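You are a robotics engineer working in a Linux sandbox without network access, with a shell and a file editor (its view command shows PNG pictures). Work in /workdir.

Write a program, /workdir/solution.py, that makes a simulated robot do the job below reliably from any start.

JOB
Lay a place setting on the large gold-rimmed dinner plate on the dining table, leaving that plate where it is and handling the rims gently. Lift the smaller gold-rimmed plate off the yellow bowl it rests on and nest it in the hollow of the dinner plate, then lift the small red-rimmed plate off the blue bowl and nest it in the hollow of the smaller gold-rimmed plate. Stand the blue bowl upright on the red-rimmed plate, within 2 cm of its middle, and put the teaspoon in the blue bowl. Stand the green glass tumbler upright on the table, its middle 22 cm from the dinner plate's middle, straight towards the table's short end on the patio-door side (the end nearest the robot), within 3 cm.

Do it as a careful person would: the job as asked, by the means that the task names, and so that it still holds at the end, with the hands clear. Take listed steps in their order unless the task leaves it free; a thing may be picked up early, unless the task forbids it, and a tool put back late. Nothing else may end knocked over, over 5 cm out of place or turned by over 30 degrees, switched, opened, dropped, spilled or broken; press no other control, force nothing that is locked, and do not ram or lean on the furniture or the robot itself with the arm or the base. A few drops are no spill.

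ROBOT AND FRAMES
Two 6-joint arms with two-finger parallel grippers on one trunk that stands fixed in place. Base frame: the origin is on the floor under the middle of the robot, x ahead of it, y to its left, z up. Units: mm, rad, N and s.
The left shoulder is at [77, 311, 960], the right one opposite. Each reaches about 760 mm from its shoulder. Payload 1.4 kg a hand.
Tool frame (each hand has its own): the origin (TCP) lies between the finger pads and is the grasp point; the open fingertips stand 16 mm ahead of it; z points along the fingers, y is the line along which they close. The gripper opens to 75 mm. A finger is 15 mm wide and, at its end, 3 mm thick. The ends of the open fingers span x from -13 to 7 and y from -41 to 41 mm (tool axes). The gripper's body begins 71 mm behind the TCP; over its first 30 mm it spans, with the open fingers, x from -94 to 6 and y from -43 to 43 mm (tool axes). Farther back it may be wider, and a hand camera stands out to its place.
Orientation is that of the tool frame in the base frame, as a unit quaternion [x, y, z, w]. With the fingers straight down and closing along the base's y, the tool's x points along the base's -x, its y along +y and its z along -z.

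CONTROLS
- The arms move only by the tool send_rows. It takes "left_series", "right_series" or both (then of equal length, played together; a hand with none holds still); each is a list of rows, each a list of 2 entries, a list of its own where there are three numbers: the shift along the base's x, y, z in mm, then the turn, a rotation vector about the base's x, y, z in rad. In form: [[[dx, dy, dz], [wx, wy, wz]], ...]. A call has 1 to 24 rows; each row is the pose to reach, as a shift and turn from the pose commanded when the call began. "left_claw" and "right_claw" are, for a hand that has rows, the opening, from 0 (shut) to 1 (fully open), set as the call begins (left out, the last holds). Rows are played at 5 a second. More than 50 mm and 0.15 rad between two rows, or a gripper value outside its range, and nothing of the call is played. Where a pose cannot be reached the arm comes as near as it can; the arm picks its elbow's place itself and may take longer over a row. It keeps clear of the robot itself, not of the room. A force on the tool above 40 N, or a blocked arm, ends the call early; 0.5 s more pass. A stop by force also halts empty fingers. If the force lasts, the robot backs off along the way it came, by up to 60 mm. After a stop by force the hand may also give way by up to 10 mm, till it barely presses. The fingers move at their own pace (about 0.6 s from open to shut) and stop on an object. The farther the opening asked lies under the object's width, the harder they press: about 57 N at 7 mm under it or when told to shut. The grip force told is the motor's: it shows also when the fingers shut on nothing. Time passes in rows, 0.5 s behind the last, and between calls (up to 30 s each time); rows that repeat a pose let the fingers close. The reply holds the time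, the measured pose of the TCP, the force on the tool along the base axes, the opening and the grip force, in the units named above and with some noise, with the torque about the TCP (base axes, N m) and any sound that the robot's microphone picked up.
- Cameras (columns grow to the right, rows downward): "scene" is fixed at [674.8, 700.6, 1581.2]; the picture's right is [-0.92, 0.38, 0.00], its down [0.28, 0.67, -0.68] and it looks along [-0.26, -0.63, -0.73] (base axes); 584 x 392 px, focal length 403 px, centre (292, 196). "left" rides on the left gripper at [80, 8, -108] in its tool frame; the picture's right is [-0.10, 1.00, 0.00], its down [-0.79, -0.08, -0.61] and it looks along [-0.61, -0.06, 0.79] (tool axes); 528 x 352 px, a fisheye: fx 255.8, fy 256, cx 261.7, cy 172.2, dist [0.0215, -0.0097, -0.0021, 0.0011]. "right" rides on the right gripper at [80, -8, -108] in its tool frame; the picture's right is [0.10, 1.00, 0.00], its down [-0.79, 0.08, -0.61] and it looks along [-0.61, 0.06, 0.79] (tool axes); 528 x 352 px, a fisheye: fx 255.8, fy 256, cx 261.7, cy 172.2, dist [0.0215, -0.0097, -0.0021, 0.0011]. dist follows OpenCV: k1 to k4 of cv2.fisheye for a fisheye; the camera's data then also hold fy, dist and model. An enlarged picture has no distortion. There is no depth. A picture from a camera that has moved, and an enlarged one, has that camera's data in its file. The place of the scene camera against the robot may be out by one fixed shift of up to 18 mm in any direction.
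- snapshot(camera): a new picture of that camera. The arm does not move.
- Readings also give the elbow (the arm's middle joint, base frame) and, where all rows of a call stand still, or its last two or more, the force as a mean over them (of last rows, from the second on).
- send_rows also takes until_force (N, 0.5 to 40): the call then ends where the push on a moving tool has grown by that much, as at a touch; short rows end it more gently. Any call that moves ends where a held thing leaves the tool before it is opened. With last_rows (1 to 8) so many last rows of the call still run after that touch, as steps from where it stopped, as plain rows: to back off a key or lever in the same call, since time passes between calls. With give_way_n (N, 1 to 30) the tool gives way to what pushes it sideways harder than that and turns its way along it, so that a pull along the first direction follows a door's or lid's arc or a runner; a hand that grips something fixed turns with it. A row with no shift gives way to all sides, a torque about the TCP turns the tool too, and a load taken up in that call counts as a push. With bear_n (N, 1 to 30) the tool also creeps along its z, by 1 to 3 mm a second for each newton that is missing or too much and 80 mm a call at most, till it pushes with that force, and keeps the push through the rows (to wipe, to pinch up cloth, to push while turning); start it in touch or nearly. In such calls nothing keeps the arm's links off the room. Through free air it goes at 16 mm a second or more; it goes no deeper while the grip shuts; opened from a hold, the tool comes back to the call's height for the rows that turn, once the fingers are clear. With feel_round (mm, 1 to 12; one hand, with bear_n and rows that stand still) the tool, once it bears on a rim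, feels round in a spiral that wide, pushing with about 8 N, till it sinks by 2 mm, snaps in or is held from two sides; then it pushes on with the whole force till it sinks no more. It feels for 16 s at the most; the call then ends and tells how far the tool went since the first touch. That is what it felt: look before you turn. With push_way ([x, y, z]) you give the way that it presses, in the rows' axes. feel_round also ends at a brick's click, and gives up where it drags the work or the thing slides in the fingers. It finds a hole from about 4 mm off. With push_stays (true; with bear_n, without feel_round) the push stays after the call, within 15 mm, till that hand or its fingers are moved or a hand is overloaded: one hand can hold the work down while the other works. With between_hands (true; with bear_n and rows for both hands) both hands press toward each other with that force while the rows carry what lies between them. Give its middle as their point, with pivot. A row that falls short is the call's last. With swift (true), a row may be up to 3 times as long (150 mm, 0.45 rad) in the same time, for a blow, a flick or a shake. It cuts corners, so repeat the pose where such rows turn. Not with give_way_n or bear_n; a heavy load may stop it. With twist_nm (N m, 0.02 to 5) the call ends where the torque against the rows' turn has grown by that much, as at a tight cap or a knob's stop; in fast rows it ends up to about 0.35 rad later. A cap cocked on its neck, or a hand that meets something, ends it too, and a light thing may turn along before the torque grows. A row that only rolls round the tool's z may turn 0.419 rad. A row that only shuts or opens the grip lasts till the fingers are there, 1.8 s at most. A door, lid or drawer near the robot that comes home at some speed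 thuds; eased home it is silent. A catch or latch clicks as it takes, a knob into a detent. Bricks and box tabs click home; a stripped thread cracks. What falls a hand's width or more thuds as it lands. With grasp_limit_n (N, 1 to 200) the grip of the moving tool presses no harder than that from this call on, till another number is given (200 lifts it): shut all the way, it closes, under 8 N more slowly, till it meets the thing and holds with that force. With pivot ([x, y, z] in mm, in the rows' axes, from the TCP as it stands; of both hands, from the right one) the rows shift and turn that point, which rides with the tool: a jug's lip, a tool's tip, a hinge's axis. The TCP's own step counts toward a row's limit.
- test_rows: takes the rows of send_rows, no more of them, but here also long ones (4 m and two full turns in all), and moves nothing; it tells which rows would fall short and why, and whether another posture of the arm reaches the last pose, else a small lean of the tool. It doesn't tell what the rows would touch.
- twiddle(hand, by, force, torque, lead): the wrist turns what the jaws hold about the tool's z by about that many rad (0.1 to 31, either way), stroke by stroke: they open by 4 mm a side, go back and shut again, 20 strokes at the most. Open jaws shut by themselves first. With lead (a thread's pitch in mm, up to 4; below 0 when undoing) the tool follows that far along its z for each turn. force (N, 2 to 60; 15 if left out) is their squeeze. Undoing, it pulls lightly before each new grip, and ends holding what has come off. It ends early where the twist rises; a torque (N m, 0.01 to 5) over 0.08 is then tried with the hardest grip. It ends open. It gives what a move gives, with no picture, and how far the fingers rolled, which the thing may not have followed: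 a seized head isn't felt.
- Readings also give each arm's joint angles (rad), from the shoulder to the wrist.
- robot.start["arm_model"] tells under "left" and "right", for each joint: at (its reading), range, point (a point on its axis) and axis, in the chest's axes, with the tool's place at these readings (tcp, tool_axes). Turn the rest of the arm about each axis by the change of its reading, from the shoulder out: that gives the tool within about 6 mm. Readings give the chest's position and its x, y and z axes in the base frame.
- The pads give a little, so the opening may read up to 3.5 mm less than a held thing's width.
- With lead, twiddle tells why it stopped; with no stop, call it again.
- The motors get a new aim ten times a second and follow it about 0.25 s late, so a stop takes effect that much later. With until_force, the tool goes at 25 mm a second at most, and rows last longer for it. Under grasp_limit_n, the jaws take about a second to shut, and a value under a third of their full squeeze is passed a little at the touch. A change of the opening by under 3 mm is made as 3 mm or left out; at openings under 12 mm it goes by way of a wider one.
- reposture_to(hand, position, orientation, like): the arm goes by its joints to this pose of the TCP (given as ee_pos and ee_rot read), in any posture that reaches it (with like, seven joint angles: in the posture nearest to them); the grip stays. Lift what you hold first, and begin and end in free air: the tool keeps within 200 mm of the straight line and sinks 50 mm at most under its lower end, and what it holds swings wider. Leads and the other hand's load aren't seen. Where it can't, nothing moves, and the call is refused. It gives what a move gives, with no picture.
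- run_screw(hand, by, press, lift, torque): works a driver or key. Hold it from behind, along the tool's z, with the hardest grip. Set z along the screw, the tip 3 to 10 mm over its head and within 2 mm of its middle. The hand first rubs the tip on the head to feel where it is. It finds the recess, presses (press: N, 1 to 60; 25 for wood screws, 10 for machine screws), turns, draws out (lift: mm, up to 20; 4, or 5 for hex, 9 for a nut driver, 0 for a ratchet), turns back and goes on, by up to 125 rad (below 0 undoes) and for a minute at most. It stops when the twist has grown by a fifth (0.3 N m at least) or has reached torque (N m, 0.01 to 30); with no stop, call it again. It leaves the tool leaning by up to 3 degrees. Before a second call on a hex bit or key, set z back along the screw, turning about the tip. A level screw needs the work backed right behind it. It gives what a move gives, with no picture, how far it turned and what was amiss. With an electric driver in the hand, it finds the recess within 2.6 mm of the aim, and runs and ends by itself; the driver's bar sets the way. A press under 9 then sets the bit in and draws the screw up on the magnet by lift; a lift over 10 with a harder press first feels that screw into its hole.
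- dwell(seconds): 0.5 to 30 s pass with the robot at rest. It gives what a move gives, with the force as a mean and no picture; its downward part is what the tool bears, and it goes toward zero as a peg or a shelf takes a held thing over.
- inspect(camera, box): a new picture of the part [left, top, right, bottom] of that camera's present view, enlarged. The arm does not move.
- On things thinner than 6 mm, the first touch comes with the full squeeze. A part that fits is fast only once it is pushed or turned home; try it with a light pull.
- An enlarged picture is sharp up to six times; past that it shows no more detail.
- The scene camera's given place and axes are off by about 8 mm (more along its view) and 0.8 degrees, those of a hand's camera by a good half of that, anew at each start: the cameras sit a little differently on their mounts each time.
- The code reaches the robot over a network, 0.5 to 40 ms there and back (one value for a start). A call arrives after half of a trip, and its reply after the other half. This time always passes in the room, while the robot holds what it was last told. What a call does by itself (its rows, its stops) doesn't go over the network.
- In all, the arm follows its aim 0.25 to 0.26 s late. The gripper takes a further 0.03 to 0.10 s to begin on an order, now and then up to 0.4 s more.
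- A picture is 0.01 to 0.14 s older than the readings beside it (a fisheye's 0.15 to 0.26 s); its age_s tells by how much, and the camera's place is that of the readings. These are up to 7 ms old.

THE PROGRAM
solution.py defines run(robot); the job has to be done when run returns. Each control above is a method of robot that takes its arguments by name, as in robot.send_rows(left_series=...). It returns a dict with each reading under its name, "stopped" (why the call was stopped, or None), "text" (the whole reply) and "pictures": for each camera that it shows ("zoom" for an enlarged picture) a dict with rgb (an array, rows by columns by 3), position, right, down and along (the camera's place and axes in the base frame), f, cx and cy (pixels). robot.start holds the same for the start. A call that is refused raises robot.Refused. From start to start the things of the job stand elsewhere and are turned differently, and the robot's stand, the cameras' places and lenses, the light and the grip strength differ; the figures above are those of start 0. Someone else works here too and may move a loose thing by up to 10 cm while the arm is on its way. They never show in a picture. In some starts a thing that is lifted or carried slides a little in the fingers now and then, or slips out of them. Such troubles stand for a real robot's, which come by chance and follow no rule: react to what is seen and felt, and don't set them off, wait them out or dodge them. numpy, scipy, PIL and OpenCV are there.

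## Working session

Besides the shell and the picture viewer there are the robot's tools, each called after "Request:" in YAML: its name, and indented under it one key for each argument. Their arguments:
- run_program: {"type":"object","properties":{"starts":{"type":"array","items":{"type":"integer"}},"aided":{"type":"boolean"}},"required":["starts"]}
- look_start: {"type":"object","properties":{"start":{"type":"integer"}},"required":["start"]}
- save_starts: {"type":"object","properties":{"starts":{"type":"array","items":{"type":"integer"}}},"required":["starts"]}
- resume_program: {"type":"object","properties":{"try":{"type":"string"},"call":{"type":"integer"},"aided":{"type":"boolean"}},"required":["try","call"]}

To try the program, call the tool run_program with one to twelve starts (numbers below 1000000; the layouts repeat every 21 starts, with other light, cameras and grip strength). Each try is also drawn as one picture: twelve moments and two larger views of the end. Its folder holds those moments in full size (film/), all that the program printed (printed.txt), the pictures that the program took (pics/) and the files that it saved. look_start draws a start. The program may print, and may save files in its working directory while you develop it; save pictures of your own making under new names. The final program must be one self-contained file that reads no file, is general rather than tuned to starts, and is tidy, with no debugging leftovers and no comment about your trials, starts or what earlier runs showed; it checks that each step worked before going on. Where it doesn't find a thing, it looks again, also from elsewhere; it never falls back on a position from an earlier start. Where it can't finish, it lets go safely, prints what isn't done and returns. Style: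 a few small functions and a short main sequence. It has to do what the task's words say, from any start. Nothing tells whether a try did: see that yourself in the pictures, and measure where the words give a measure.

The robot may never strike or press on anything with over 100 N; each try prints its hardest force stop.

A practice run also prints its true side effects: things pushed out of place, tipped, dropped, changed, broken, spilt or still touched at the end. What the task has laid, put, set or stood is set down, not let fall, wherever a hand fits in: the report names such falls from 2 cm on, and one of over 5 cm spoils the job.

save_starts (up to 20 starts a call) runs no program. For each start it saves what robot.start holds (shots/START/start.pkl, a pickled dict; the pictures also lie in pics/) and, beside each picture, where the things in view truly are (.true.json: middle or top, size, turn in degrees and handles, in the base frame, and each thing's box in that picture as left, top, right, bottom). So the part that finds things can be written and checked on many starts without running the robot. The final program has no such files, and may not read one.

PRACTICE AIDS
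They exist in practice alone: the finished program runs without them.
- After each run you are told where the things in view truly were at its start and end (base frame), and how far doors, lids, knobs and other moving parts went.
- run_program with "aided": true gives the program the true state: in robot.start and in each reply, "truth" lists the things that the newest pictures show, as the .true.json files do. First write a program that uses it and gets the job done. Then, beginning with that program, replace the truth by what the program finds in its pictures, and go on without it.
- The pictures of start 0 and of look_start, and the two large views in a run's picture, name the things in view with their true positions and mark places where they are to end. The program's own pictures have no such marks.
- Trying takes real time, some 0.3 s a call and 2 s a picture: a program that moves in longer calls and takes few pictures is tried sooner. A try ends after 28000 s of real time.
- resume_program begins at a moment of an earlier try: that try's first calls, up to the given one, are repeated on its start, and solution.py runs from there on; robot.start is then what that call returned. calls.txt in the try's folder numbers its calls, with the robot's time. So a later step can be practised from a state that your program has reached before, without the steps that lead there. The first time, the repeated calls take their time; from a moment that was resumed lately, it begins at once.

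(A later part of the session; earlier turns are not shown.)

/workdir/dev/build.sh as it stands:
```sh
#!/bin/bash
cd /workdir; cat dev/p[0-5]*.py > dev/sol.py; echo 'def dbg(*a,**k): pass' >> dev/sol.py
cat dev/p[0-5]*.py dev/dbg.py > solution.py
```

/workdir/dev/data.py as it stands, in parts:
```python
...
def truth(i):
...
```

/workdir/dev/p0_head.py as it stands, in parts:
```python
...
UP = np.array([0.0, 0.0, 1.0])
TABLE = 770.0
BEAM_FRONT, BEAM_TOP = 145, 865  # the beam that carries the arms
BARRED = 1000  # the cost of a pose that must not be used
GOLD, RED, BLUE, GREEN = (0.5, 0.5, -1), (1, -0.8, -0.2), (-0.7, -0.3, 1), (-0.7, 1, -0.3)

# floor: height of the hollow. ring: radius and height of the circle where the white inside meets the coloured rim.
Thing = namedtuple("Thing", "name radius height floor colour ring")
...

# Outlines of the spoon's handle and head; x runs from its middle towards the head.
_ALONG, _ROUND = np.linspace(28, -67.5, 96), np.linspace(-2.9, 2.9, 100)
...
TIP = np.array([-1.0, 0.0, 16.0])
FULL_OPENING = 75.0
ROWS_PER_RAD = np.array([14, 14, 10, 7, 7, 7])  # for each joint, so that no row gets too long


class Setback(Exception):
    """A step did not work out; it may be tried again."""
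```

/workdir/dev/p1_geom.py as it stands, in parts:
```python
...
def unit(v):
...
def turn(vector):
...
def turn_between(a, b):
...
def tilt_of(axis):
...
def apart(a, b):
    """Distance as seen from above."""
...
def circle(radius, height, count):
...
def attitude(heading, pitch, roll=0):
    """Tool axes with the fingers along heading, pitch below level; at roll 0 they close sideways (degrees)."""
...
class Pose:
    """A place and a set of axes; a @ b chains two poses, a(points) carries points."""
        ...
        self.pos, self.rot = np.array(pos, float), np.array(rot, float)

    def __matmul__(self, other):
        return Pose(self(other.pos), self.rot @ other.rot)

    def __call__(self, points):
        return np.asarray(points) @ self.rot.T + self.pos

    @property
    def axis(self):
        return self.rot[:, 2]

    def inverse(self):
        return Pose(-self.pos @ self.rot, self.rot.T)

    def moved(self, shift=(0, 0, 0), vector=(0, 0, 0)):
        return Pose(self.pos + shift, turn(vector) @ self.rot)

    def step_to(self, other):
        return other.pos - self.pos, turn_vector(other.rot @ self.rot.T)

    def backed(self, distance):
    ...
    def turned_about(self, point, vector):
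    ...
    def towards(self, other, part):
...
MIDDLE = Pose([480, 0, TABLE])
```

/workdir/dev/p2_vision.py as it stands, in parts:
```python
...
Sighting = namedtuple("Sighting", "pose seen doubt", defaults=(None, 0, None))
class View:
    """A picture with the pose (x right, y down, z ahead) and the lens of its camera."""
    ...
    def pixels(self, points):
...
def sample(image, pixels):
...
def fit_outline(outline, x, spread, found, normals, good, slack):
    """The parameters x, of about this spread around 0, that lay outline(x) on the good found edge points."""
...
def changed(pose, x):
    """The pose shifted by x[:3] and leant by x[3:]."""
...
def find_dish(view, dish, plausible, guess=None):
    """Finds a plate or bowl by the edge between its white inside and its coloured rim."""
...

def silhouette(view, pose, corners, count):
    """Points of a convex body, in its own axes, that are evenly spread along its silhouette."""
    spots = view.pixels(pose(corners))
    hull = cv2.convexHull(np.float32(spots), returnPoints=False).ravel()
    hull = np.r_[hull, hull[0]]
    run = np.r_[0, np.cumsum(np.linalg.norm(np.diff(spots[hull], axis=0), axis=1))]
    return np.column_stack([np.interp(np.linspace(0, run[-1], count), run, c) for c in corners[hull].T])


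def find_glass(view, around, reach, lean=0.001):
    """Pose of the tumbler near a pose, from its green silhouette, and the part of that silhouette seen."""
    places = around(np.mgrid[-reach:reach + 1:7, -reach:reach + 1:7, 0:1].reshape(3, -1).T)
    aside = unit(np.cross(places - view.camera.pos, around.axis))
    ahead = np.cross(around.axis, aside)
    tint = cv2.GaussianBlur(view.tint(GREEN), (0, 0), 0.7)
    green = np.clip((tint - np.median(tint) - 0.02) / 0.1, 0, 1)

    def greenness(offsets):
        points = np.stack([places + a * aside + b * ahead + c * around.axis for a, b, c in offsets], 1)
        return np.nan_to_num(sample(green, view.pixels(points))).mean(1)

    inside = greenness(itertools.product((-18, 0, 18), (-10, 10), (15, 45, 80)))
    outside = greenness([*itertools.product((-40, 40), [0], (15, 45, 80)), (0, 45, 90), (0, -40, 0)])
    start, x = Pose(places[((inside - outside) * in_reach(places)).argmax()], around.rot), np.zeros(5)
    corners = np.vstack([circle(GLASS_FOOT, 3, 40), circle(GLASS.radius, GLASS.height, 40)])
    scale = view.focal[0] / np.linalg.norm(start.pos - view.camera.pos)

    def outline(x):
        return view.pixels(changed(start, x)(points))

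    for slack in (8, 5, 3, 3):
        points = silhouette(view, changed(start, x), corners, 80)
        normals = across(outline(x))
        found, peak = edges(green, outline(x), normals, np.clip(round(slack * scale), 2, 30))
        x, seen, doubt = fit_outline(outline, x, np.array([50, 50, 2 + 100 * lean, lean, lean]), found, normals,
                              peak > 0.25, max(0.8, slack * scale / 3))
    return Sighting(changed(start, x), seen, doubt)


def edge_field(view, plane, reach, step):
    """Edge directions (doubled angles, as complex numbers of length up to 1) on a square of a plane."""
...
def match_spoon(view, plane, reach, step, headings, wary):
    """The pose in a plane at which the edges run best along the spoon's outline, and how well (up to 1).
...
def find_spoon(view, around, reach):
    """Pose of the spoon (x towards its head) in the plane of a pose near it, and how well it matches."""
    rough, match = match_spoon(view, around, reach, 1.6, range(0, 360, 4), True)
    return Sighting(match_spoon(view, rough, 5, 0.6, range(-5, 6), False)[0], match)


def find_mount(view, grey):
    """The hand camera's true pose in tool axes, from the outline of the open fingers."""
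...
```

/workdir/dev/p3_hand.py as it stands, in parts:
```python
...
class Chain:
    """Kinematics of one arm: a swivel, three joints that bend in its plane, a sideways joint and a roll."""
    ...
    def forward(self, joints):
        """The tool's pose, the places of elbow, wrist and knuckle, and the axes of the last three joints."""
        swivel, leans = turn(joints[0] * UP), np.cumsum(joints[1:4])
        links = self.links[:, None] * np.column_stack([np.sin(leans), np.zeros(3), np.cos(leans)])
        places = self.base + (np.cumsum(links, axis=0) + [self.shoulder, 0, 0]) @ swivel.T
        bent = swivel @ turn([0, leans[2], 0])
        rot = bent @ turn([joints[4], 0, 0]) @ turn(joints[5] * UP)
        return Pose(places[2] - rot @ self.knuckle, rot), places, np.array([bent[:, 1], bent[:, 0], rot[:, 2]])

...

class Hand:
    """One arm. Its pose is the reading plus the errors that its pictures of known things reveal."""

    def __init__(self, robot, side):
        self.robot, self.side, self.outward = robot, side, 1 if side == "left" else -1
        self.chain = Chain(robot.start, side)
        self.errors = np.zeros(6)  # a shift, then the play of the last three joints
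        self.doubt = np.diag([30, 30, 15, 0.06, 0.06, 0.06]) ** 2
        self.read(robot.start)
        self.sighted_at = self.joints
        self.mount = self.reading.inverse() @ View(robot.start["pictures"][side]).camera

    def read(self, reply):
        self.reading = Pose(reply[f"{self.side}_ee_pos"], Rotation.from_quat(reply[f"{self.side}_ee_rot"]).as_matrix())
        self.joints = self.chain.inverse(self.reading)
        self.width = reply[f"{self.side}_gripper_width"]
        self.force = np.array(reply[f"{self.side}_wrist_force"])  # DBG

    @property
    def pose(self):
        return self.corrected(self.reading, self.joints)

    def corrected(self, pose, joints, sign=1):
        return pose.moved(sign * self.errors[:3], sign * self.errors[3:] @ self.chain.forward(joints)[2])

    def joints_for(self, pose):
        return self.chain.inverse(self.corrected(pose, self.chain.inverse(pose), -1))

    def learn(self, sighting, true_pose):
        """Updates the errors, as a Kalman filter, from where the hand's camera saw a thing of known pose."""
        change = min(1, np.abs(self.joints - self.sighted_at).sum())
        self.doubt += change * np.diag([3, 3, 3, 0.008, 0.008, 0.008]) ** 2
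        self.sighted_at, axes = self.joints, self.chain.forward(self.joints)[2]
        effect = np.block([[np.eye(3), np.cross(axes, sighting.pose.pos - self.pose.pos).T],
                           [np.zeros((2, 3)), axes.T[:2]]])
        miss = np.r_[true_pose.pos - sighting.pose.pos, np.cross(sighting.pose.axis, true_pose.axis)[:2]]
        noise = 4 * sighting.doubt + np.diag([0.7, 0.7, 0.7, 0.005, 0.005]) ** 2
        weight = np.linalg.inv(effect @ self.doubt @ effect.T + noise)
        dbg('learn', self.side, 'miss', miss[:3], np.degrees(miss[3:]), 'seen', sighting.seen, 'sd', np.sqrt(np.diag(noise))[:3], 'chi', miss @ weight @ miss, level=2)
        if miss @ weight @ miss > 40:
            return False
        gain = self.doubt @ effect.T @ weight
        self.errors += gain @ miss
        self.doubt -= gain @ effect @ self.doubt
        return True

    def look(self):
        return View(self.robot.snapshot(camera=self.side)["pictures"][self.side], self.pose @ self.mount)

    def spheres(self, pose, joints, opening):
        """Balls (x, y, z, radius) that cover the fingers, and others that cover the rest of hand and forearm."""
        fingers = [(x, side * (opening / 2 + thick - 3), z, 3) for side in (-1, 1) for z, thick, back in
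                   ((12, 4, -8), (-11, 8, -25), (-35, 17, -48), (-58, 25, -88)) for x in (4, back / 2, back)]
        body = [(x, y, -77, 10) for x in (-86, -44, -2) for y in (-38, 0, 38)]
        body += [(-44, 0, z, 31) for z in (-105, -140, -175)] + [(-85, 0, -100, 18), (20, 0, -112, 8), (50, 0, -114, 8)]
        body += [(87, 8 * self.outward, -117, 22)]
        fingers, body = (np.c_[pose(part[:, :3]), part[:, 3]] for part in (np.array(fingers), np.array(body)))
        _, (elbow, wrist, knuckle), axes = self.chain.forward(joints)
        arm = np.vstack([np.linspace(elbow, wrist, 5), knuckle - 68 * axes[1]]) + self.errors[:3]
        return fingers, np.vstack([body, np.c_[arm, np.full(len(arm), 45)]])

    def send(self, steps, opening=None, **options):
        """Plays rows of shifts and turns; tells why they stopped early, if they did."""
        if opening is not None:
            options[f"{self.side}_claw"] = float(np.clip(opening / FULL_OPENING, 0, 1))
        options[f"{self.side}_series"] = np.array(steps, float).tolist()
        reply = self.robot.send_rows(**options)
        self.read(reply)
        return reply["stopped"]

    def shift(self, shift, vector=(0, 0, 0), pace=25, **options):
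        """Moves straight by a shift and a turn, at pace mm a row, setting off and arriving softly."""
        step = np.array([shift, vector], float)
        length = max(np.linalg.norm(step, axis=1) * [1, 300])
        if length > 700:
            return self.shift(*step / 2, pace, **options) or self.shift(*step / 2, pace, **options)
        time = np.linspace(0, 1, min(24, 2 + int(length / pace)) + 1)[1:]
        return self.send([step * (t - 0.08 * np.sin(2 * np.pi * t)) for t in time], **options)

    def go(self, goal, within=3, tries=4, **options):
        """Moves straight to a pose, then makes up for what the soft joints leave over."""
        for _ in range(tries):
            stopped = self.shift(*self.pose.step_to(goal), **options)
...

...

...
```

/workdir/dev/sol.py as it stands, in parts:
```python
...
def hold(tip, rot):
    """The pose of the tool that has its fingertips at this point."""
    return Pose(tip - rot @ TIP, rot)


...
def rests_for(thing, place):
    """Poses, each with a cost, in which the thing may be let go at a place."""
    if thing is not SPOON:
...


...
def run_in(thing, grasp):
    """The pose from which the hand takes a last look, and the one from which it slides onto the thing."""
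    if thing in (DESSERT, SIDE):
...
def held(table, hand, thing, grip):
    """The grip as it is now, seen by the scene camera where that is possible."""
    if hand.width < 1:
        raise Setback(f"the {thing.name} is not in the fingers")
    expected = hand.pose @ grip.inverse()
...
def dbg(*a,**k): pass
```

View /workdir/dev/a.png

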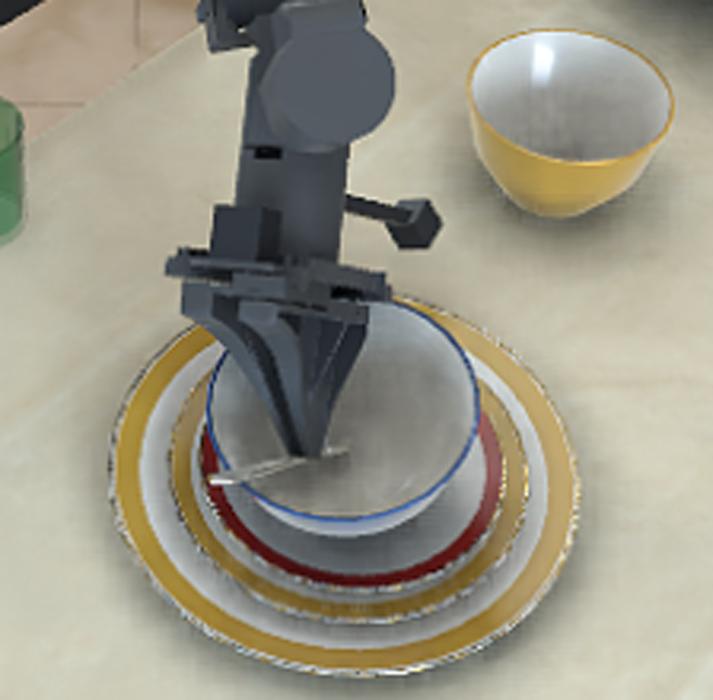

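```bash
cd /workdir; python3 - <<'E'
s=open('dev/p0_head.py').read()
a=s.index('# floor: height'); b=s.index('# Outlines of the spoon')
s=s[:a]+'''# ring: radius and height of the circle where the white inside meets the coloured rim.
Thing = namedtuple("Thing", "name radius height colour ring", defaults=(None, None))
DINNER = Thing("dinner plate", 130, 21.2, GOLD, (113.1, 15.9))
DESSERT = Thing("smaller gold-rimmed plate", 100, 16.6, GOLD, (87, 12.5))
SIDE = Thing("red-rimmed plate", 85, 15.3, RED, (73.95, 11.5))
BOWL = Thing("blue bowl", 72, 63.5, BLUE, (69.25, 63))
YELLOW = Thing("yellow bowl", 65, 81, GOLD, (62.5, 80.5))
SPOON = Thing("teaspoon", 68, 7)
GLASS = Thing("green tumbler", 30, 85)
PLATTER = Thing("pewter dish", 265, 79)
PLATES = DINNER, DESSERT, SIDE
PLATE_FLOOR, RIM_SLOPE, GLASS_FOOT = 4.3, 18, 25.5

# The job, in its order: where each thing goes from which base, how wide the fingers open for it and how hard they hold.
Step = namedtuple("Step", "base offset opening squeeze")
STEPS = {DESSERT: Step(DINNER, PLATE_FLOOR * UP, 20, 35),
         SIDE: Step(DESSERT, PLATE_FLOOR * UP, 18, 35),
         BOWL: Step(SIDE, PLATE_FLOOR * UP, 24, 35),
         SPOON: Step(BOWL, 8 * UP, 28, 25),
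         GLASS: Step(DINNER, np.array([0, -220, 0]), 75, 25)}

'''+s[b:]
s=s.replace('''ROWS_PER_RAD = np.array([14, 14, 10, 7, 7, 7])  # for each joint, so that no row gets too long
''','''
# For each joint: how far its aim must lead it to overcome friction, and how far its reading may be off.
FRICTION = np.radians([0.2, 0.55, 0.42, 0.33, 0.32, 0.3])
PLAY = np.radians([1, 0.8, 0.8, 3.5, 3.5, 3.5])
''')
open('dev/p0_head.py','w').write(s)

s=open('dev/p3_hand.py').read()
s=s[:s.index('class Hand:')]
s=s.replace('''        """The tool's pose, the places of elbow, wrist and knuckle, and the axes of the last three joints."""''','''        """The tool's pose, and points along the forearm and the wrist."""''')
s=s.replace('''        places = self.base + (np.cumsum(links, axis=0) + [self.shoulder, 0, 0]) @ swivel.T
''','''        elbow, wrist, knuckle = self.base + (np.cumsum(links, axis=0) + [self.shoulder, 0, 0]) @ swivel.T
''')
s=s.replace('''        return Pose(places[2] - rot @ self.knuckle, rot), places, np.array([bent[:, 1], bent[:, 0], rot[:, 2]])''',
'''        return Pose(knuckle - rot @ self.knuckle, rot), np.vstack([np.linspace(elbow, wrist, 5), knuckle - 68 * bent[:, 0]])''')
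s+='''class Hand:
    """One arm. Its pose is the reading plus the errors that its pictures of known things reveal."""

    def __init__(self, robot, side):
        self.robot, self.side, self.outward = robot, side, 1 if side == "left" else -1
        self.chain = Chain(robot.start, side)
        self.errors = np.zeros(9)  # a shift, then an angle for each joint
        self.doubt = np.diag([30, 30, 15, *PLAY]) ** 2
        self.strain, self.sag = np.zeros((2, 6))  # how far the aim leads each joint, against friction and a load
        self.read(robot.start)
        self.aim, self.sighted_at, self.shut = self.reading, self.joints, False
        self.mount = self.reading.inverse() @ View(robot.start["pictures"][side]).camera

    def read(self, reply):
        self.reading = Pose(reply[f"{self.side}_ee_pos"], Rotation.from_quat(reply[f"{self.side}_ee_rot"]).as_matrix())
        self.joints = self.chain.inverse(self.reading)
        self.width = reply[f"{self.side}_gripper_width"]
        self.force = np.array(reply[f"{self.side}_wrist_force"])  # DBG

    @property
    def pose(self):
        return self.pose_with(self.errors)

    @property
    def holding(self):
        return self.shut and self.width > 0.8

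    def pose_with(self, errors):
        return self.chain.forward(self.joints + errors[3:])[0].moved(errors[:3])

    def joints_for(self, pose):
        return self.chain.inverse(pose.moved(-self.errors[:3])) - self.errors[3:]

    def look(self):
        return View(self.robot.snapshot(camera=self.side)["pictures"][self.side], self.pose @ self.mount)

    def learn(self, sighting, true):
        """Updates the errors, as a Kalman filter, from where the hand's camera saw a thing; False if far from true."""
        def miss_with(errors):
            seen = self.pose_with(errors) @ self.pose.inverse() @ sighting.pose
            return np.r_[true.pos - seen.pos, np.cross(seen.axis, true.axis)[:2]]

        self.doubt += min(1, np.abs(self.joints - self.sighted_at).sum()) * np.diag([1, 1, 1] + [0.007] * 6) ** 2
        self.sighted_at, miss = self.joints, miss_with(self.errors)
        effect = np.array([miss - miss_with(self.errors + step) for step in 1e-4 * np.eye(9)]).T / 1e-4
        noise = 4 * sighting.doubt + np.diag([0.7, 0.7, 0.7, 0.005, 0.005]) ** 2
        weight = np.linalg.inv(effect @ self.doubt @ effect.T + noise)
        dbg('learn', self.side, 'miss', miss[:3], np.degrees(miss[3:]), 'seen', sighting.seen, 'sd', np.sqrt(np.diag(noise))[:3], 'chi', miss @ weight @ miss, level=2)
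        if miss @ weight @ miss > 25:
            return False
        gain = self.doubt @ effect.T @ weight
        self.errors += gain @ miss
        self.doubt -= gain @ effect @ self.doubt
        dbg('errors', self.errors[:3], np.degrees(self.errors[3:]), level=3)
        return True

    def balls(self, joints, opening):
        """Balls (x, y, z, radius) that cover the fingers, and others that cover the rest of hand and forearm."""
        fingers = [(x, side * (opening / 2 + thick - 3), z, 3) for side in (-1, 1) for z, thick, back in
                   ((12, 4, -8), (-11, 8, -25), (-35, 17, -48), (-58, 25, -88)) for x in (4, back / 2, back)]
        body = [(x, y, -77, 10) for x in (-86, -44, -2) for y in (-38, 0, 38)]
        body += [(-44, 0, z, 31) for z in (-105, -140, -175)] + [(-85, 0, -100, 18), (20, 0, -112, 8), (50, 0, -114, 8)]
        body += [(87, 8 * self.outward, -117, 22)]
        tool, arm = self.chain.forward(joints + self.errors[3:])
        tool = tool.moved(self.errors[:3])
        fingers, body = (np.c_[tool(part[:, :3]), part[:, 3]] for part in (np.array(fingers), np.array(body)))
        return fingers, np.vstack([body, np.c_[arm + self.errors[:3], np.full(len(arm), 45)]])

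    def follow(self, path, opening=None, **options):
        """Plays a path of joint angles, one row each, leaning into each joint's friction."""
        if opening is not None:
            options[f"{self.side}_claw"], self.shut = opening / FULL_OPENING, opening == 0
        for part in np.array_split(np.array(path), 1 + (len(path) - 1) // 24):
            rows = []
            for last, joints in zip([self.joints, *part], part):
                self.strain = np.clip(self.strain + 3 * (joints - last), -FRICTION, FRICTION)
                aim = self.chain.forward(np.clip(joints + self.strain + self.sag, *self.chain.limits))[0]
                rows.append(np.array(self.aim.step_to(aim)).tolist())
            reply = self.robot.send_rows(**{f"{self.side}_series": rows}, **options)
            self.read(reply)
            self.aim = aim
            if reply["stopped"]:
                self.aim, self.sag = self.reading, np.zeros(6)
                raise Setback(reply["stopped"])

    def swing(self, joints, **options):
        """Moves by the joints, which keeps every pose on the way within reach."""
        rows = np.abs(joints - self.joints) @ [14, 14, 10, 7, 7, 7]
        self.follow([self.joints + part * (joints - self.joints) for part in eased(rows)], **options)

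    def glide(self, goal, pace=20, **options):
        """Moves straight towards a pose, at about pace mm a row."""
        start = self.pose
        shift, vector = start.step_to(goal)
        rows = max(np.linalg.norm(shift), 250 * np.linalg.norm(vector)) / pace
        self.follow([self.joints_for(start.towards(goal, part)) for part in eased(rows)], **options)
        dbg('go', self.pose.step_to(goal)[0], np.degrees(self.pose.step_to(goal)[1]), self.force, self.width, level=3)

    def go(self, goal, within=3, **options):
        """Glides to a pose, then makes up for what the soft joints leave over."""
        for _ in range(4):
            self.glide(goal, **options)
            shift, vector = self.pose.step_to(goal)
            if np.hypot(np.linalg.norm(shift), 80 * np.linalg.norm(vector)) < within:
                return
            self.sag = np.clip(self.sag + 0.8 * (self.joints_for(goal) - self.joints), -0.1, 0.1)

    def sink(self, most):
        """Goes down in small steps, at most so far, till something holds the hand up."""
        start = self.pose
        for depth in range(4, int(most) + 1, 4):
            self.glide(start.moved(-depth * UP))
            if self.pose.pos[2] - (start.pos[2] - depth) > 4.5:
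                return

    def grip(self, opening, **options):
        self.sag = np.zeros(6)
        self.follow([self.joints] * 4, opening, **options)


def eased(rows):
    """The parts of a way at which about so many rows end, setting off and arriving softly."""
    time = np.linspace(0, 1, 3 + int(rows))[1:]
    return time - 0.06 * np.sin(2 * np.pi * time)


'''
open('dev/p3_hand.py','w').write(s)

s=open('dev/p2_vision.py').read()
s=s.replace('''    return Sighting(changed(start, x), seen, doubt)


def edge_field''','''    return bearing(view, changed(start, x), seen, GLASS.height / 2)


def edge_field''').replace('''        x, seen, doubt = fit_outline(outline, x, np.array([50, 50, 2 + 100 * lean, lean, lean]), found, normals,
                              peak > 0.25, max(0.8, slack * scale / 3))''','''        x, seen, _ = fit_outline(outline, x, np.array([50, 50, 2, 0.001, 0.001]), found, normals, peak > 0.25,
                                 max(0.8, slack * scale / 3))''').replace('def find_glass(view, around, reach, lean=0.001):','def find_glass(view, around, reach):')
s=s.replace('''    return Sighting(match_spoon(view, rough, 5, 0.6, range(-5, 6), False)[0], match)
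''','''    return bearing(view, match_spoon(view, rough, 5, 0.6, range(-5, 6), False)[0], match, 0)


def find_platter(views):
    """Pose of the big dark dish, from the step in brightness along its rim."""
    places = np.mgrid[300:760:10, 500:950:10, TABLE:TABLE + 1].reshape(3, -1).T
    score = 0
    for view in views:
        inside, outside = (sample(view.rgb.mean(2), view.pixels(places[:, None] + circle(radius, PLATTER.height, 60)))
                           for radius in (PLATTER.radius - 15, PLATTER.radius + 15))
        score += np.nansum(np.clip(outside - inside, -30, 80), axis=1)
    return Pose(places[score.argmax()])


def find(view, thing, around, reach, rise=30):
    """The sighting of a thing within reach of a pose and at most rise above it, or None."""
    def plausible(pose):
        top = TABLE + 45 if thing in (DINNER, YELLOW) else around.pos[2] + rise
        return apart(pose.pos, around.pos) < reach and TABLE - 45 < pose.pos[2] < top

    if thing is SPOON:
        found, enough = find_spoon(view, around, min(reach, 360)), 0.56
    elif thing is GLASS:
        found, enough = find_glass(view, around, reach), 0.45
    else:
        found, enough = find_dish(view, thing, plausible, around), 0.4
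    dbg('find', thing.name, found.pose, found.seen, level=2)
    return found if found.seen >= enough else None
''')
s=s.replace('''def silhouette(''','''def bearing(view, pose, seen, height):
    """A sighting that tells only in which direction from the camera a thing's middle lies."""
    ray = np.r_[unit(pose(height * UP) - view.camera.pos), 0, 0]
    return Sighting(pose, seen, 30 ** 2 * np.outer(ray, ray) + np.diag([0.5, 0.5, 0.5, 1, 1]))


def silhouette(''')
open('dev/p2_vision.py','w').write(s)
E
cat > dev/p4_table.py <<'E'
# ---------------------------------------------------------------- the table and what is on it

class Table:
    """Keeps track of the things, in the frame of the levelled scene camera, and moves the hands between them."""

    def __init__(self, robot):
        self.robot = robot
        self.hands = Hand(robot, "left"), Hand(robot, "right")
        self.scene = View(robot.start["pictures"]["scene"])
        self.where = {}

    def view(self, place=None, reach=0):
        """A picture of the scene camera, whole or enlarged around a place."""
        if place is not None:
            spots = self.scene.pixels(place + np.vstack([circle(reach, height, 16) for height in (-10, 90)]))
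            size = np.array(self.scene.rgb.shape[1::-1])
            low, high = np.clip(spots.min(0), 0, size), np.clip(spots.max(0), 0, size)
            if min(high - low) > 30:
                reply = self.robot.inspect(camera="scene", box=[int(v) for v in (*low, *high)])
                return View(reply["pictures"]["zoom"], self.scene.camera)
        return View(self.robot.snapshot(camera="scene")["pictures"]["scene"], self.scene.camera)

    def spot(self, thing, around, reach, view=None, rise=30):
        """Looks for a thing within reach of a pose; notes and gives its pose if it is there."""
        found = find(view or self.view(around.pos, thing.radius + reach), thing, around, reach, rise)
        if found:
            self.where[thing] = found.pose
        return found and found.pose

    def glance(self, thing):
        """Looks for a thing with the scene camera: where it was, then around there, then all over the table."""
        last = self.where.get(thing)
        if last and self.spot(thing, last, 25):
            return self.where[thing]
        found = last and self.spot(thing, last, 130) or self.spot(thing, MIDDLE, 600, self.view(), rise=125)
        return found and (self.spot(thing, found, 25) or found)

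    def locate(self, thing):
        """Finds a thing, if need be with the arms out of the way or with their own cameras."""
        if self.glance(thing) or (self.park(*self.hands) and self.glance(thing)):
            return self.where[thing]
        for hand in self.hands:
            for lookout in lookouts(hand):
                self.travel(hand, lookout)
                if self.spot(thing, Pose([*lookout.pos[:2] + [80, 0], TABLE]), 300, hand.look(), rise=125):
                    self.park(hand)
                    return self.where[thing]
            self.park(hand)
        raise Setback(f"the {thing.name} is nowhere to be seen")

    def look_over(self):
        """Brings up to date where the things are that an arm could knock over."""
        self.glance(GLASS)
        for plate, bowl in ((DESSERT, YELLOW), (SIDE, BOWL)):
            if self.raised(plate):
                self.glance(plate)
            if self.raised(plate):
                self.where[bowl] = Pose([*self.where[plate].pos[:2], TABLE])
            else:
                self.glance(bowl)

    def raised(self, plate):
        return plate in self.where and self.where[plate].pos[2] > TABLE + 45

    def sight(self, hand, thing, view=None):
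        """Corrects the hand's pose by a thing of known place; tells whether its camera saw the thing there."""
        view, true = view or hand.look(), self.where[thing]
        view.camera = hand.pose @ hand.mount
        reach = 15 + 0.2 * np.linalg.norm(true.pos - view.camera.pos)
        found = find(view, thing, true, reach, reach)
        return bool(found) and hand.learn(found, true)

    def survey(self):
        """Levels the scene camera on the dinner plate, finds the things, and sets up the hands' cameras."""
        for hand in self.hands:
            hand.glide(hand.pose.moved([-20, 0, 80]))
            self.park(hand)
        dinner = self.locate(DINNER)
        level = Pose([*dinner.pos[:2], TABLE], turn_between(dinner.axis, UP)) @ Pose(-dinner.pos)
        self.scene.camera = level @ self.scene.camera
        self.where = {DINNER: level @ dinner,
                      PLATTER: find_platter([self.view(), View(self.robot.start["pictures"]["left"])])}
        dbg('platter', self.where[PLATTER])
        for plate in (DESSERT, SIDE):
            self.glance(plate)
        for hand, plate in zip(self.hands, (DESSERT, SIDE)):
            self.set_up(hand, (DINNER, plate))
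            self.park(hand)

    def set_up(self, hand, plates):
        """Finds how the hand's camera sits and how the arm errs, from several pictures of fingers and plates."""
        given, greys, sighted = hand.mount, [], 0
        for lookout in lookouts(hand):
            self.travel(hand, lookout)
            view = hand.look()
            greys.append(view.rgb.mean(2))
            view.camera = given
            mount, seen = find_mount(view, np.mean(greys, axis=0))
            dbg('mount', hand.side, (given.inverse() @ mount).pos, seen)
            if seen > 0.7:
                hand.mount = mount
                sighted += sum(self.sight(hand, plate, view) for plate in plates if self.glance(plate))
            if seen > 0.85 and sighted > 2:
                return

    def gaps(self, balls, spare=()):
        """How far the balls stay from each thing, leaving out the spare ones."""
        gaps = []
        for thing, pose in self.where.items():
            if thing not in spare and thing is not SPOON:
                out = np.linalg.norm(balls[:, :2] - pose.pos[:2], axis=1) - thing.radius
                over = balls[:, 2] - pose.pos[2] - thing.height - thing.radius * np.hypot(*pose.axis[:2])
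                outside = np.hypot(np.maximum(out, 0), np.maximum(over, 0)) + np.minimum(np.maximum(out, over), 0)
                hollow = thing is BOWL and SPOON in spare
                gaps.append(np.min(np.where(hollow & (out < 0), np.hypot(out, over), outside) - balls[:, 3]))
        return gaps

    def risk(self, hand, pose, opening, near):
        """The cost of a pose of the hand: 0 with room all round, BARRED and more if out of reach or in collision.

        The fingers may come close to the near things; the first of these is the one to be held.
        """
        joints = hand.joints_for(pose)
        slack = hand.chain.slack(joints)
        if slack < 0:
            return BARRED - slack
        fingers, body = hand.balls(joints, opening)
        beam = np.maximum(body[:, 0] - hand.errors[0] - BEAM_FRONT, body[:, 2] - BEAM_TOP) - body[:, 3]
        cloth = body[:, 2] - body[:, 3] - TABLE
        other_arm = hand.outward * body[:, 1] - body[:, 3] + 260
        limits = [beam.min(), 3 * cloth.min(), other_arm.min(), 2 * slack]
        return crowding(self.gaps(fingers, near) + self.gaps(body, near[:1]) + limits)

    def travel(self, hand, goal):
        """Takes the open hand to about a pose, rising over what is in the way."""
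        def route(height):
            poses = [Pose([*p.pos[:2], height], p.rot) for p in (hand.pose, goal) if p.pos[2] < height - 15] + [goal]
            return [np.clip(hand.joints_for(p), *(hand.chain.limits + [[0.03], [-0.03]])) for p in poses]

        def crowded(stops):
            way = np.vstack([np.linspace(a, b, 12)[1:] for a, b in zip([hand.joints] + stops, stops)])
            balls = np.vstack([part for joints in way for part in hand.balls(joints, FULL_OPENING)])
            return crowding(self.gaps(balls) + [np.min(balls[:, 2] - balls[:, 3]) - TABLE])

        routes = [route(TABLE + height) for height in (0, 140, 190, 240, 290)]
        hand.sag = np.zeros(6)
        for stop in min(enumerate(routes), key=lambda r: 2 * r[0] + crowded(r[1]))[1]:
            hand.swing(stop, opening=FULL_OPENING)

    def park(self, *hands):
        """Takes hands out of the way; tells whether any had to move."""
        homes = {h: Pose([230, 350 * h.outward, TABLE + 230], attitude(15 * h.outward, 85)) for h in hands}
        away = [hand for hand in hands if np.linalg.norm(hand.pose.pos - homes[hand].pos) > 50]
        for hand in away:
            self.travel(hand, homes[hand])
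        return bool(away)


def crowding(gaps):
    gaps = np.array(gaps)
    return np.sum(np.maximum(30 - gaps, 0) ** 2 / 15 + BARRED * (gaps < 0))


def lookouts(hand):
    """Poses from which a hand's camera overlooks its side of the table."""
    return [Pose([x, y * hand.outward, TABLE + z], attitude(heading * hand.outward, pitch)) for x, y, z, heading, pitch in
            ((330, 230, 230, -25, 88), (380, 130, 210, -25, 72), (260, 130, 220, -20, 95), (300, 330, 230, 0, 92))]


E
cat > dev/p5_task.py <<'E'
# ---------------------------------------------------------------- planning

# start and rest: the thing's poses where it is taken and let go. grip: the tool's pose in the thing's axes.
Plan = namedtuple("Plan", "cost hand start grip rest height", defaults=[None] * 5)


def hold(tip, rot):
    """The pose of the tool that has its fingertips at this point."""
    return Pose(tip - rot @ TIP, rot)


def pitched(pose, pitch, about):
    """The tool's pose turned about a point till the fingers point so many degrees below level."""
    return pose.turned_about(about, unit(np.cross(UP, pose.axis)) * np.radians(pitch + 90 - tilt_of(pose.axis)))


def all_round(pose, step=10):
    return [pose @ Pose(rot=turn(np.radians(heading) * UP)) for heading in range(0, 360, step)]


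def rim_grips(dish, slope, depth):
    """Grips that pinch a wall of this slope."""
    tip = np.array([1 - dish.radius, 0, dish.height - 2]) + (depth - 1) * attitude(0, slope)[:, 2]
    return [(hold(tip, attitude(0, slope, roll)) @ Pose([4, 0, 0]), 0) for roll in (-90, 90)]


def grips_for(table, thing):
    """Grips for a thing, each with a cost."""
    if thing is GLASS:
        return [(Pose([0, 0, 58], attitude(0, pitch)), abs(pitch - 70) / 5) for pitch in range(40, 101, 10)]
    if thing is SPOON:
        return [(hold([14, 0, 7 * abs(np.cos(np.radians(pitch)))], attitude(heading, pitch)), (pitch - 90) ** 2 / 80)
                for heading in (0, 180) for pitch in range(50, 121, 10)]
    if thing is BOWL:
        return rim_grips(BOWL, 73, 19)
    if table.raised(thing):
        return rim_grips(thing, RIM_SLOPE, 24 if thing is DESSERT else 15)
    under = [Pose([17 - thing.radius, 0, 3], attitude(0, pitch, roll)) for pitch in (22, 27, 32) for roll in (-90, 90)]
    return [(hold(p.pos + STEPS[thing].opening / 2 * np.abs(p.rot[:, 1]), p.rot), 0) for p in under]


def run_in(table, thing, grasp):
    """The pose from which the hand takes a last look, and the one from which it slides onto the thing."""
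    if thing in PLATES and table.raised(thing):
        return grasp.backed(45).moved(65 * UP), grasp.backed(38)
    if thing in PLATES:
        return grasp.backed(45).moved(65 * UP), grasp.moved(8 * UP - 30 * grasp.heading)
    ahead = {BOWL: 38, SPOON: 22, GLASS: 65}[thing]
    return grasp.backed(ahead + 25), grasp.backed(ahead)


def rests_for(thing, place):
    """Poses, each with a cost, in which the thing may be let go at a place."""
    if thing is not SPOON:
        return [(pose, 0) for pose in all_round(Pose(place))]
    rests = []
    for dip, roll in itertools.product((35, 42), (0, -20, 20, -40, 40)):
        leaning = Pose([20, 0, 4 + abs(roll) / 12], turn([0, np.radians(dip), 0]) @ turn([np.radians(roll), 0, 0]))
        rests += [(pose @ leaning @ Pose([-60, 0, -1]), (dip - 35) / 2 + roll ** 2 / 150) for pose in all_round(Pose(place), 15)]
    return rests


def landing(thing, rest, grip):
    """The tool's pose as the thing touches down. A plate lands far side first, which keeps the hand off the table."""
    tool = rest @ grip
    return pitched(tool, 25, rest.pos + 0.6 * thing.radius * tool.heading) if thing in PLATES else tool


def at_height(pose, height):
    return Pose([*pose.pos[:2], height], pose.rot)


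def carry_cost(table, hand, thing, grip, start, rest, height):
    """The risk of carrying a thing at a height from above one pose to above another."""
    if thing is SPOON:
        outline = np.linspace([-60, 0, 0], [60, 0, 0], 5)
    else:
        outline = np.vstack([circle(thing.radius, 0.8 * thing.height, 16), circle(0.7 * thing.radius, 0, 12)])
    poses = [at_height(start.towards(rest, part), height) for part in np.linspace(0, 1, 9)]
    balls = np.vstack([np.c_[pose(outline), np.zeros(len(outline))] for pose in poses])
    return crowding(table.gaps(balls, [thing])) + max(table.risk(hand, pose @ grip, 5, [thing]) for pose in poses)


def plan_carry(table, hand, thing, place, holds):
    """The best of the holds (cost, pose of the thing, grip), with a rest at the place and a low, safe way there."""
    near, pairs, rests = [thing] if thing is GLASS else [thing, *PLATES], [], {}
    for cost, start, grip in holds:
        if grip not in rests:
            rests[grip] = [(extra + table.risk(hand, landing(thing, rest, grip), STEPS[thing].opening, near), rest)
                           for rest, extra in rests_for(thing, place)]
        pairs += [(cost + more + 3 * np.linalg.norm(start.step_to(rest)[1]), start, grip, rest)
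                  for more, rest in rests[grip] if more < BARRED]
    best = Plan(BARRED)
    for cost, start, grip, rest in sorted(pairs, key=lambda pair: pair[0])[:40]:
        for rise in (30, 50, 70, 90, 110):
            if cost + rise / 10 < best.cost:
                height = max(start.pos[2], rest.pos[2]) + rise
                more = rise / 10 + carry_cost(table, hand, thing, grip, start, rest, height)
                best = min(best, Plan(cost + more, hand, start, grip, rest, height), key=lambda plan: plan.cost)
    return best


def plan_move(table, thing, place):
    """Chooses the hand, the grip and the way to take a thing from where it is to a place."""
    pose, plans = table.where[thing], []
    near = [thing, {DESSERT: YELLOW, SIDE: BOWL}.get(thing)] if table.raised(thing) else [thing, *PLATES]
    starts = [pose] if thing is SPOON else all_round(pose)
    for hand in table.hands:
        holds = []
        for (grip, cost), start in itertools.product(grips_for(table, thing), starts):
            poses = start @ grip, *run_in(table, thing, start @ grip)
            holds.append((cost + max(table.risk(hand, p, STEPS[thing].opening, near) for p in poses), start, grip))
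        plans.append(plan_carry(table, hand, thing, place, [h for h in holds if h[0] < BARRED]))
    best = min(plans, key=lambda plan: plan.cost)
    if best.cost >= BARRED:
        raise Setback(f"there is no room to move the {thing.name}")
    return best


# ---------------------------------------------------------------- taking and setting down

def tr(table, tag, thing, hand):  # DBG
    key = {DESSERT: 'dessert', SIDE: 'side', BOWL: 'blue', SPOON: 'spoon', GLASS: 'tumbler'}[thing]  # DBG
    t = [np.int0([*t['centre'], t['tilt'], t['yaw']]) for t in table.robot.snapshot(camera='scene')['truth'] if key in t['name']] if 'truth' in table.robot.start else ''  # DBG
    dbg(tag, key, *t, 'tip', hand.pose(TIP), 'pitch', tilt_of(hand.pose.axis) - 90, 'w', hand.width, 'F', hand.force)  # DBG


def place_for(table, thing):
    step = STEPS[thing]
    return table.where[step.base].pos + step.offset


def approach(table, thing):
    """Brings an open hand right before the thing, starting anew if the thing is moved meanwhile; gives the plan."""
    for _ in range(4):
        table.look_over()
        table.locate(STEPS[thing].base)
        pose = table.locate(thing)
        plan = plan_move(table, thing, place_for(table, thing))
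        hand, (viewpoint, before) = plan.hand, run_in(table, thing, plan.start @ plan.grip)
        dbg('PLAN', thing.name, hand.side, plan.cost, [(round(np.degrees(np.arctan2(q.axis[1], q.axis[0]))), round(tilt_of(q.axis) - 90)) for q in (plan.start @ plan.grip, plan.rest @ plan.grip)], plan.height)
        for extra in (0, 30, 60):
            table.travel(hand, viewpoint.moved(extra * UP))
            seen = table.sight(hand, thing)
            if seen:
                break
        if seen or stays(table, thing, pose, hidden=False):
            hand.go(before, within=2, opening=STEPS[thing].opening)
            if stays(table, thing, pose, hidden=True):
                return plan
            hand.glide(viewpoint)
        table.park(hand)
    raise Setback(f"the {thing.name} is not where it was seen")


def stays(table, thing, pose, hidden):
    """Whether the scene camera sees a thing still at a pose; hidden is the answer if it does not see it at all."""
    now = table.spot(thing, pose, 25) or table.spot(thing, pose, 130)
    return apart(now.pos, pose.pos) < 8 if now else hidden


def take(table, thing, plan):
    hand, grasp = plan.hand, plan.start @ plan.grip
    if thing is SPOON:
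        hand.go(grasp.moved(9 * UP), within=2, pace=6)
        hand.sink(28)
    elif thing in PLATES and not table.raised(thing):
        hand.sink(20)
        hand.glide(at_height(grasp, min(grasp.pos[2], hand.pose.pos[2]) - 4), pace=4)
    else:
        hand.glide(grasp, pace=6)
        if np.linalg.norm(hand.pose.pos - grasp.pos) > 8:
            raise Setback(f"the fingers did not get round the {thing.name}")
    tr(table, 'at', thing, hand)  # DBG
    hand.grip(0, grasp_limit_n=STEPS[thing].squeeze)
    tr(table, 'shut', thing, hand)  # DBG
    check_hold(hand, thing)


def check_hold(hand, thing):
    if not hand.holding:
        raise Setback(f"the {thing.name} is not in the fingers")


def grip_now(table, hand, thing, grip):
    """The grip as it has become, seen by the scene camera where that is possible."""
    check_hold(hand, thing)
    expected = hand.pose @ grip.inverse()
    seen = thing.ring and table.spot(thing, expected, 45, rise=20)
    if not seen:
        return grip
    dbg('held', expected, seen, 'tip', Pose(seen.pos, turn_between(expected.axis, seen.axis) @ expected.rot).inverse()(hand.pose(TIP)) + [thing.radius, 0, -thing.height])
    return Pose(seen.pos, turn_between(expected.axis, seen.axis) @ expected.rot).inverse() @ hand.pose


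def carry(table, thing, plan):
    """Lifts the gripped thing and brings it over its place, following that if it is moved; gives the last plan."""
    hand, base = plan.hand, STEPS[thing].base
    hand.go(at_height(plan.start, plan.height) @ plan.grip, within=5, pace=12)
    tr(table, 'lift', thing, hand)  # DBG
    for _ in range(3):
        plan = plan._replace(grip=grip_now(table, hand, thing, plan.grip))
        hand.go(at_height(plan.start, plan.height) @ plan.grip, within=6)
        hand.go(at_height(plan.rest, plan.height) @ plan.grip, within=6)
        tr(table, 'over', thing, hand)  # DBG
        if stays(table, base, table.where[base], hidden=True):
            return plan
        holds = [(0, at_height(plan.rest, plan.height - 30), plan.grip)]
        plan = plan_carry(table, hand, thing, place_for(table, thing), holds)
        if plan.cost >= BARRED:
            break
    raise Setback(f"the {base.name} has been moved")


def lay_plate(table, plate, plan):
    """Lands the plate's far side, lowers the near side on the opened finger, and draws the finger out."""
    hand, grip = plan.hand, grip_now(table, plan.hand, plate, plan.grip)
    hand.go(landing(plate, plan.rest, grip).moved(16 * UP), pace=12)
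    tr(table, 'low', plate, hand)  # DBG
    grip = grip_now(table, hand, plate, grip)
    hand.go(landing(plate, plan.rest, grip).moved(3 * UP), within=2, pace=4)
    hand.sag /= 2
    hand.glide(landing(plate, plan.rest, grip).moved(-UP), pace=2)
    tr(table, 'touch', plate, hand)  # DBG
    hand.grip(13)
    tr(table, 'open', plate, hand)  # DBG
    ahead = hand.pose.heading
    flat = pitched(plan.rest @ grip, 29, plan.rest.pos - plate.radius * ahead + (plate.height - 2) * UP).moved(2 * UP)
    hand.glide(flat, pace=3)
    tr(table, 'flat', plate, hand)  # DBG
    hand.glide(flat.moved(-34 * ahead + 10 * UP), pace=4)
    tr(table, 'out', plate, hand)  # DBG
    hand.glide(hand.pose.moved(-10 * ahead + 60 * UP))


def set_down(table, thing, plan):
    """Lowers the bowl, the spoon or the tumbler to its rest and lets go."""
    hand, grip = plan.hand, grip_now(table, plan.hand, thing, plan.grip)
    if thing is SPOON:
        table.sight(hand, BOWL)
    hand.go((plan.rest @ grip).moved(14 * UP), pace=12)
    grip = grip_now(table, hand, thing, grip)
    tr(table, 'low', thing, hand)  # DBG
    hand.go((plan.rest @ grip).moved(8 * UP), within=2, pace=6)
    hand.sink(8 if thing is SPOON else 32)
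    tr(table, 'touch', thing, hand)  # DBG
    hand.grip(STEPS[thing].opening)
    tr(table, 'open', thing, hand)  # DBG
    hand.glide(hand.pose.moved(75 * UP) if thing is SPOON else hand.pose.backed(75), pace=8)
    tr(table, 'out', thing, hand)  # DBG


def let_go(table):
    """Sets down whatever a hand still holds, right where it is, and takes the hands away."""
    for hand in table.hands:
        if hand.holding:
            hand.sink(hand.pose.pos[2] - TABLE)
        if hand.shut:
            hand.grip(min(hand.width + 20, FULL_OPENING))
        if hand.pose.pos[2] < TABLE + 160:
            hand.glide(hand.pose.backed(40), pace=8)
            hand.glide(hand.pose.moved(60 * UP))
        table.park(hand)


# ---------------------------------------------------------------- the job

def in_place(table, thing):
    """Looks whether a thing is where the job wants it."""
    if thing is SPOON:
        table.locate(BOWL)
        return not table.spot(SPOON, table.where[SPOON], 130)
    pose = table.locate(thing)
    if thing is not SIDE:
        table.glance(STEPS[thing].base)
    place = place_for(table, thing)
    dbg('RESULT', thing.name, pose.pos - place, tilt_of(pose.axis))
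    return apart(pose.pos, place) < (22 if thing is GLASS else 15) and abs(pose.pos[2] - place[2]) < 8 and tilt_of(pose.axis) < 4


def put_in_place(table, thing):
    for _ in range(4):
        try:
            plan = approach(table, thing)
            take(table, thing, plan)
            plan = carry(table, thing, plan)
            (lay_plate if thing in PLATES else set_down)(table, thing, plan)
            table.park(plan.hand)
        except Setback as setback:
            print(f"Setback with the {thing.name}: {setback}")
            dbg('SETBACK', setback)
            let_go(table)
        if in_place(table, thing):
            return
    raise Setback(f"the {thing.name} would not go to its place")


def run(robot):
    table, to_do = Table(robot), list(STEPS)
    try:
        table.survey()
        while to_do:
            put_in_place(table, to_do[0])
            to_do.pop(0)
        print("The place is laid.")
    except (Setback, robot.Refused) as setback:
        print(f"Giving up, as {setback}. Not in place: {', '.join(thing.name for thing in to_do)}.")
        let_go(table)
E
python3 - <<'E'
s=open('/workdir/dev/p1_geom.py').read()
s=s.replace('''    def inverse(self):''','''    @property
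    def heading(self):
        return unit(self.axis * [1, 1, 0])

    def inverse(self):''')
open('/workdir/dev/p1_geom.py','w').write(s)
s=open('/workdir/dev/p5_task.py').read().replace('np.int0','np.int64'); open('/workdir/dev/p5_task.py','w').write(s)
E
cat > dev/t12.py <<'E'
from data import *
class Fake:
    def __init__(s,i): s.start=pickle.load(open(f'shots/{i}/start.pkl','rb'))
N={DINNER:'gold rimmed dinner plate',DESSERT:'gold rimmed dessert plate',SIDE:'holiday side plate',BOWL:'blue cereal bowl',YELLOW:'yellow latte bowl',SPOON:'teaspoon',GLASS:'green juice tumbler'}
def one(i):
    t0=time.time()
    tb=Table(Fake(i)); T=truth(i)
    for th,n in N.items(): tb.where[th]=Pose([*T[n]['centre'][:2],T[n]['foot_top_z'][0]],turn(np.radians(T[n]['yaw'])*UP))
    tb.where[PLATTER]=find_platter([View(tb.robot.start['pictures'][c]) for c in('scene','left')])
    o='%12s'%(tb.where[PLATTER].pos-tb.where[YELLOW].pos-[-10,430,0])[:2]
    for th in STEPS:
        place=place_for(tb,th)
        try: p=plan_move(tb,th,place)
        except Setback: p=Plan(BARRED)
        hd=lambda q:'%4.0f/%2.0f'%(np.degrees(np.arctan2(q.axis[1],q.axis[0])),tilt_of(q.axis)-90)
        o+=' |%3.0f '%p.cost+(p.hand.side[0]+hd(p.start@p.grip)+hd(p.rest@p.grip)+'%4.0f'%(p.height-770) if p.hand else ' '*19)
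        tb.where[th]=Pose(place)
    return '%2d'%i+o+' %.0fs'%(time.time()-t0)
if __name__=='__main__':
    import multiprocessing as mp
    with mp.Pool() as P: print('\n'.join(P.map(one,range(21))))
E
dev/build.sh; nproc; OMP_NUM_THREADS=1 python3 dev/t12.py
```

```text
2
 0 [  0. -10.] |  3 l -20/18 -20/18 111 |  7 l -60/18 -30/18 106 | 11 r  20/73  20/73  63 | 62 l -21/70 -57/52 132 |  5 r  34/60  30/60  30 3s
 1 [  0. -10.] |  3 l -20/18 -20/18 111 |  6 r  30/18  30/18 106 |  5 r  30/73  30/73  63 | 35 l  51/70 -65/67 130 |  3 r  47/70  50/70  30 2s
 2 [-10. -10.] |  3 l  10/18  10/18 111 |  5 r -30/18 -30/18 106 |  5 r  10/73  10/73  63 | 14 l -80/80 -45/45 128 |  3 r  45/70  40/70  30 2s
 3 [-10.   0.] |  4 l  20/18  10/18 111 |  7 l -50/18 -50/18 106 |  5 r   0/73   0/73  63 | 12 l -78/90-105/55 128 |  3 r  67/70  70/70  30 3s
 4 [-20.   0.] |  5 l  10/18 -30/18 111 |  8 l -70/18 -50/18 106 |  5 r -10/73 -10/73  63 | 24 r 112/80  90/45 128 |  4 r  73/70  70/70  30 3s
 5   [60.  0.] |  4 l -30/18 -40/18 111 |  6 r  60/18  70/18 106 |  5 r  30/73  30/73  63 | 11 l -81/90 -75/55 128 |  5 r  39/70  40/70  50 3s
 6 [-40.   0.] |  5 r  30/18 -10/18 111 |  7 l -60/18 -60/18 106 |  5 r  30/73  30/73  63 | 12 l  66/90  -0/55 128 |  3 r  16/70  20/70  30 3s
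 7 [  0. -30.] |  3 l -10/18 -10/18 111 |  7 r  20/18  20/18 126 |  5 r  20/73  20/73  63 | 17 l  25/80 -30/45 128 |  5 r -40/60 -40/60  30 2s
 8 [-30.   0.] |  3 l -20/18 -20/18 111 |  9 l -80/18 -40/18 106 |  5 r  10/73  10/73  63 | 16 l  57/80  15/45 128 |  3 r  38/70  40/70  30 2s
 9 [ 10. -10.] |  3 l -20/18 -20/18 111 |  6 r  40/18  30/18 106 | 29 r  20/73  20/73  43 | 15 l -60/80 -60/45 128 |  5 r  48/60  50/60  30 3s
10 [  0. -10.] |  3 l  10/18  10/18 111 |  7 r  20/18  20/18 126 |  5 r  20/73  20/73  63 | 12 l -61/80 -60/45 128 |  3 r  19/70  20/70  30 3s
11 [ 30. -80.] |  6 r  50/18 -10/18 111 |  7 l -60/18 -50/18 106 |  5 r -10/73 -10/73  63 | 12 l  83/90  15/55 128 |  3 r  54/70  50/70  30 2s
12     [0. 0.] |  3 l  10/18  10/18 111 |  6 l -70/18 -50/18 106 |  5 r  30/73  30/73  63 | 10 l  -6/90  -0/55 128 |  3 r -49/70 -50/70  30 2s
13 [-30. -10.] |  5 l  20/18 -10/18 111 |  7 l -70/18 -40/18 106 |  5 r  20/73  20/73  63 | 33 l -72/50 -23/73 130 |  3 r  34/70  30/70  30 2s
14   [10. 10.] |  3 l  20/18  20/18 111 |  5 r  30/18  30/18 106 |  5 r  20/73  20/73  63 | 20 l   3/90  -0/55 128 |  4 r  74/70  60/70  30 2s
15   [70. 50.] |  4 l  30/18  20/18 111 |  7 r  40/18  40/18 126 |  5 r  40/73  40/73  63 | 29 l  34/70  45/75 128 |  3 r  69/70  70/70  30 3s
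16[ 150. -130.] |  4 r  40/18  30/18 111 |  5 r  30/18  30/18 106 |  5 r  10/73  10/73  63 | 14 l  95/90  15/55 128 |  3 r  60/70  60/70  30 3s
17 [-10.  30.] |  3 l -30/18 -30/18 111 |  8 r  30/18  20/18 126 |  5 r  10/73  10/73  63 | 45 l  -1/70 -65/67 130 |  3 r -50/70 -50/70  30 2s
18 [-10.   0.] |  3 l -20/18 -20/18 111 |  6 l -50/18 -40/18 106 |  5 r  10/73  10/73  63 | 13 l 102/90  15/55 128 |  3 r  63/70  60/70  30 2s
19 [-10. -10.] |  3 l -20/18 -20/18 111 |  8 l -60/18 -40/18 106 |  5 r  30/73  30/73  63 | 10 l  29/90  15/55 128 |  3 r  74/70  70/70  30 2s
20[-100. -100.] |  3 l   0/18   0/18 111 |  6 r  40/18  20/18 106 |  5 r  10/73  10/73  63 | 50 l-116/90 -29/44  96 |  3 r  -4/70   0/70  30 2s
```

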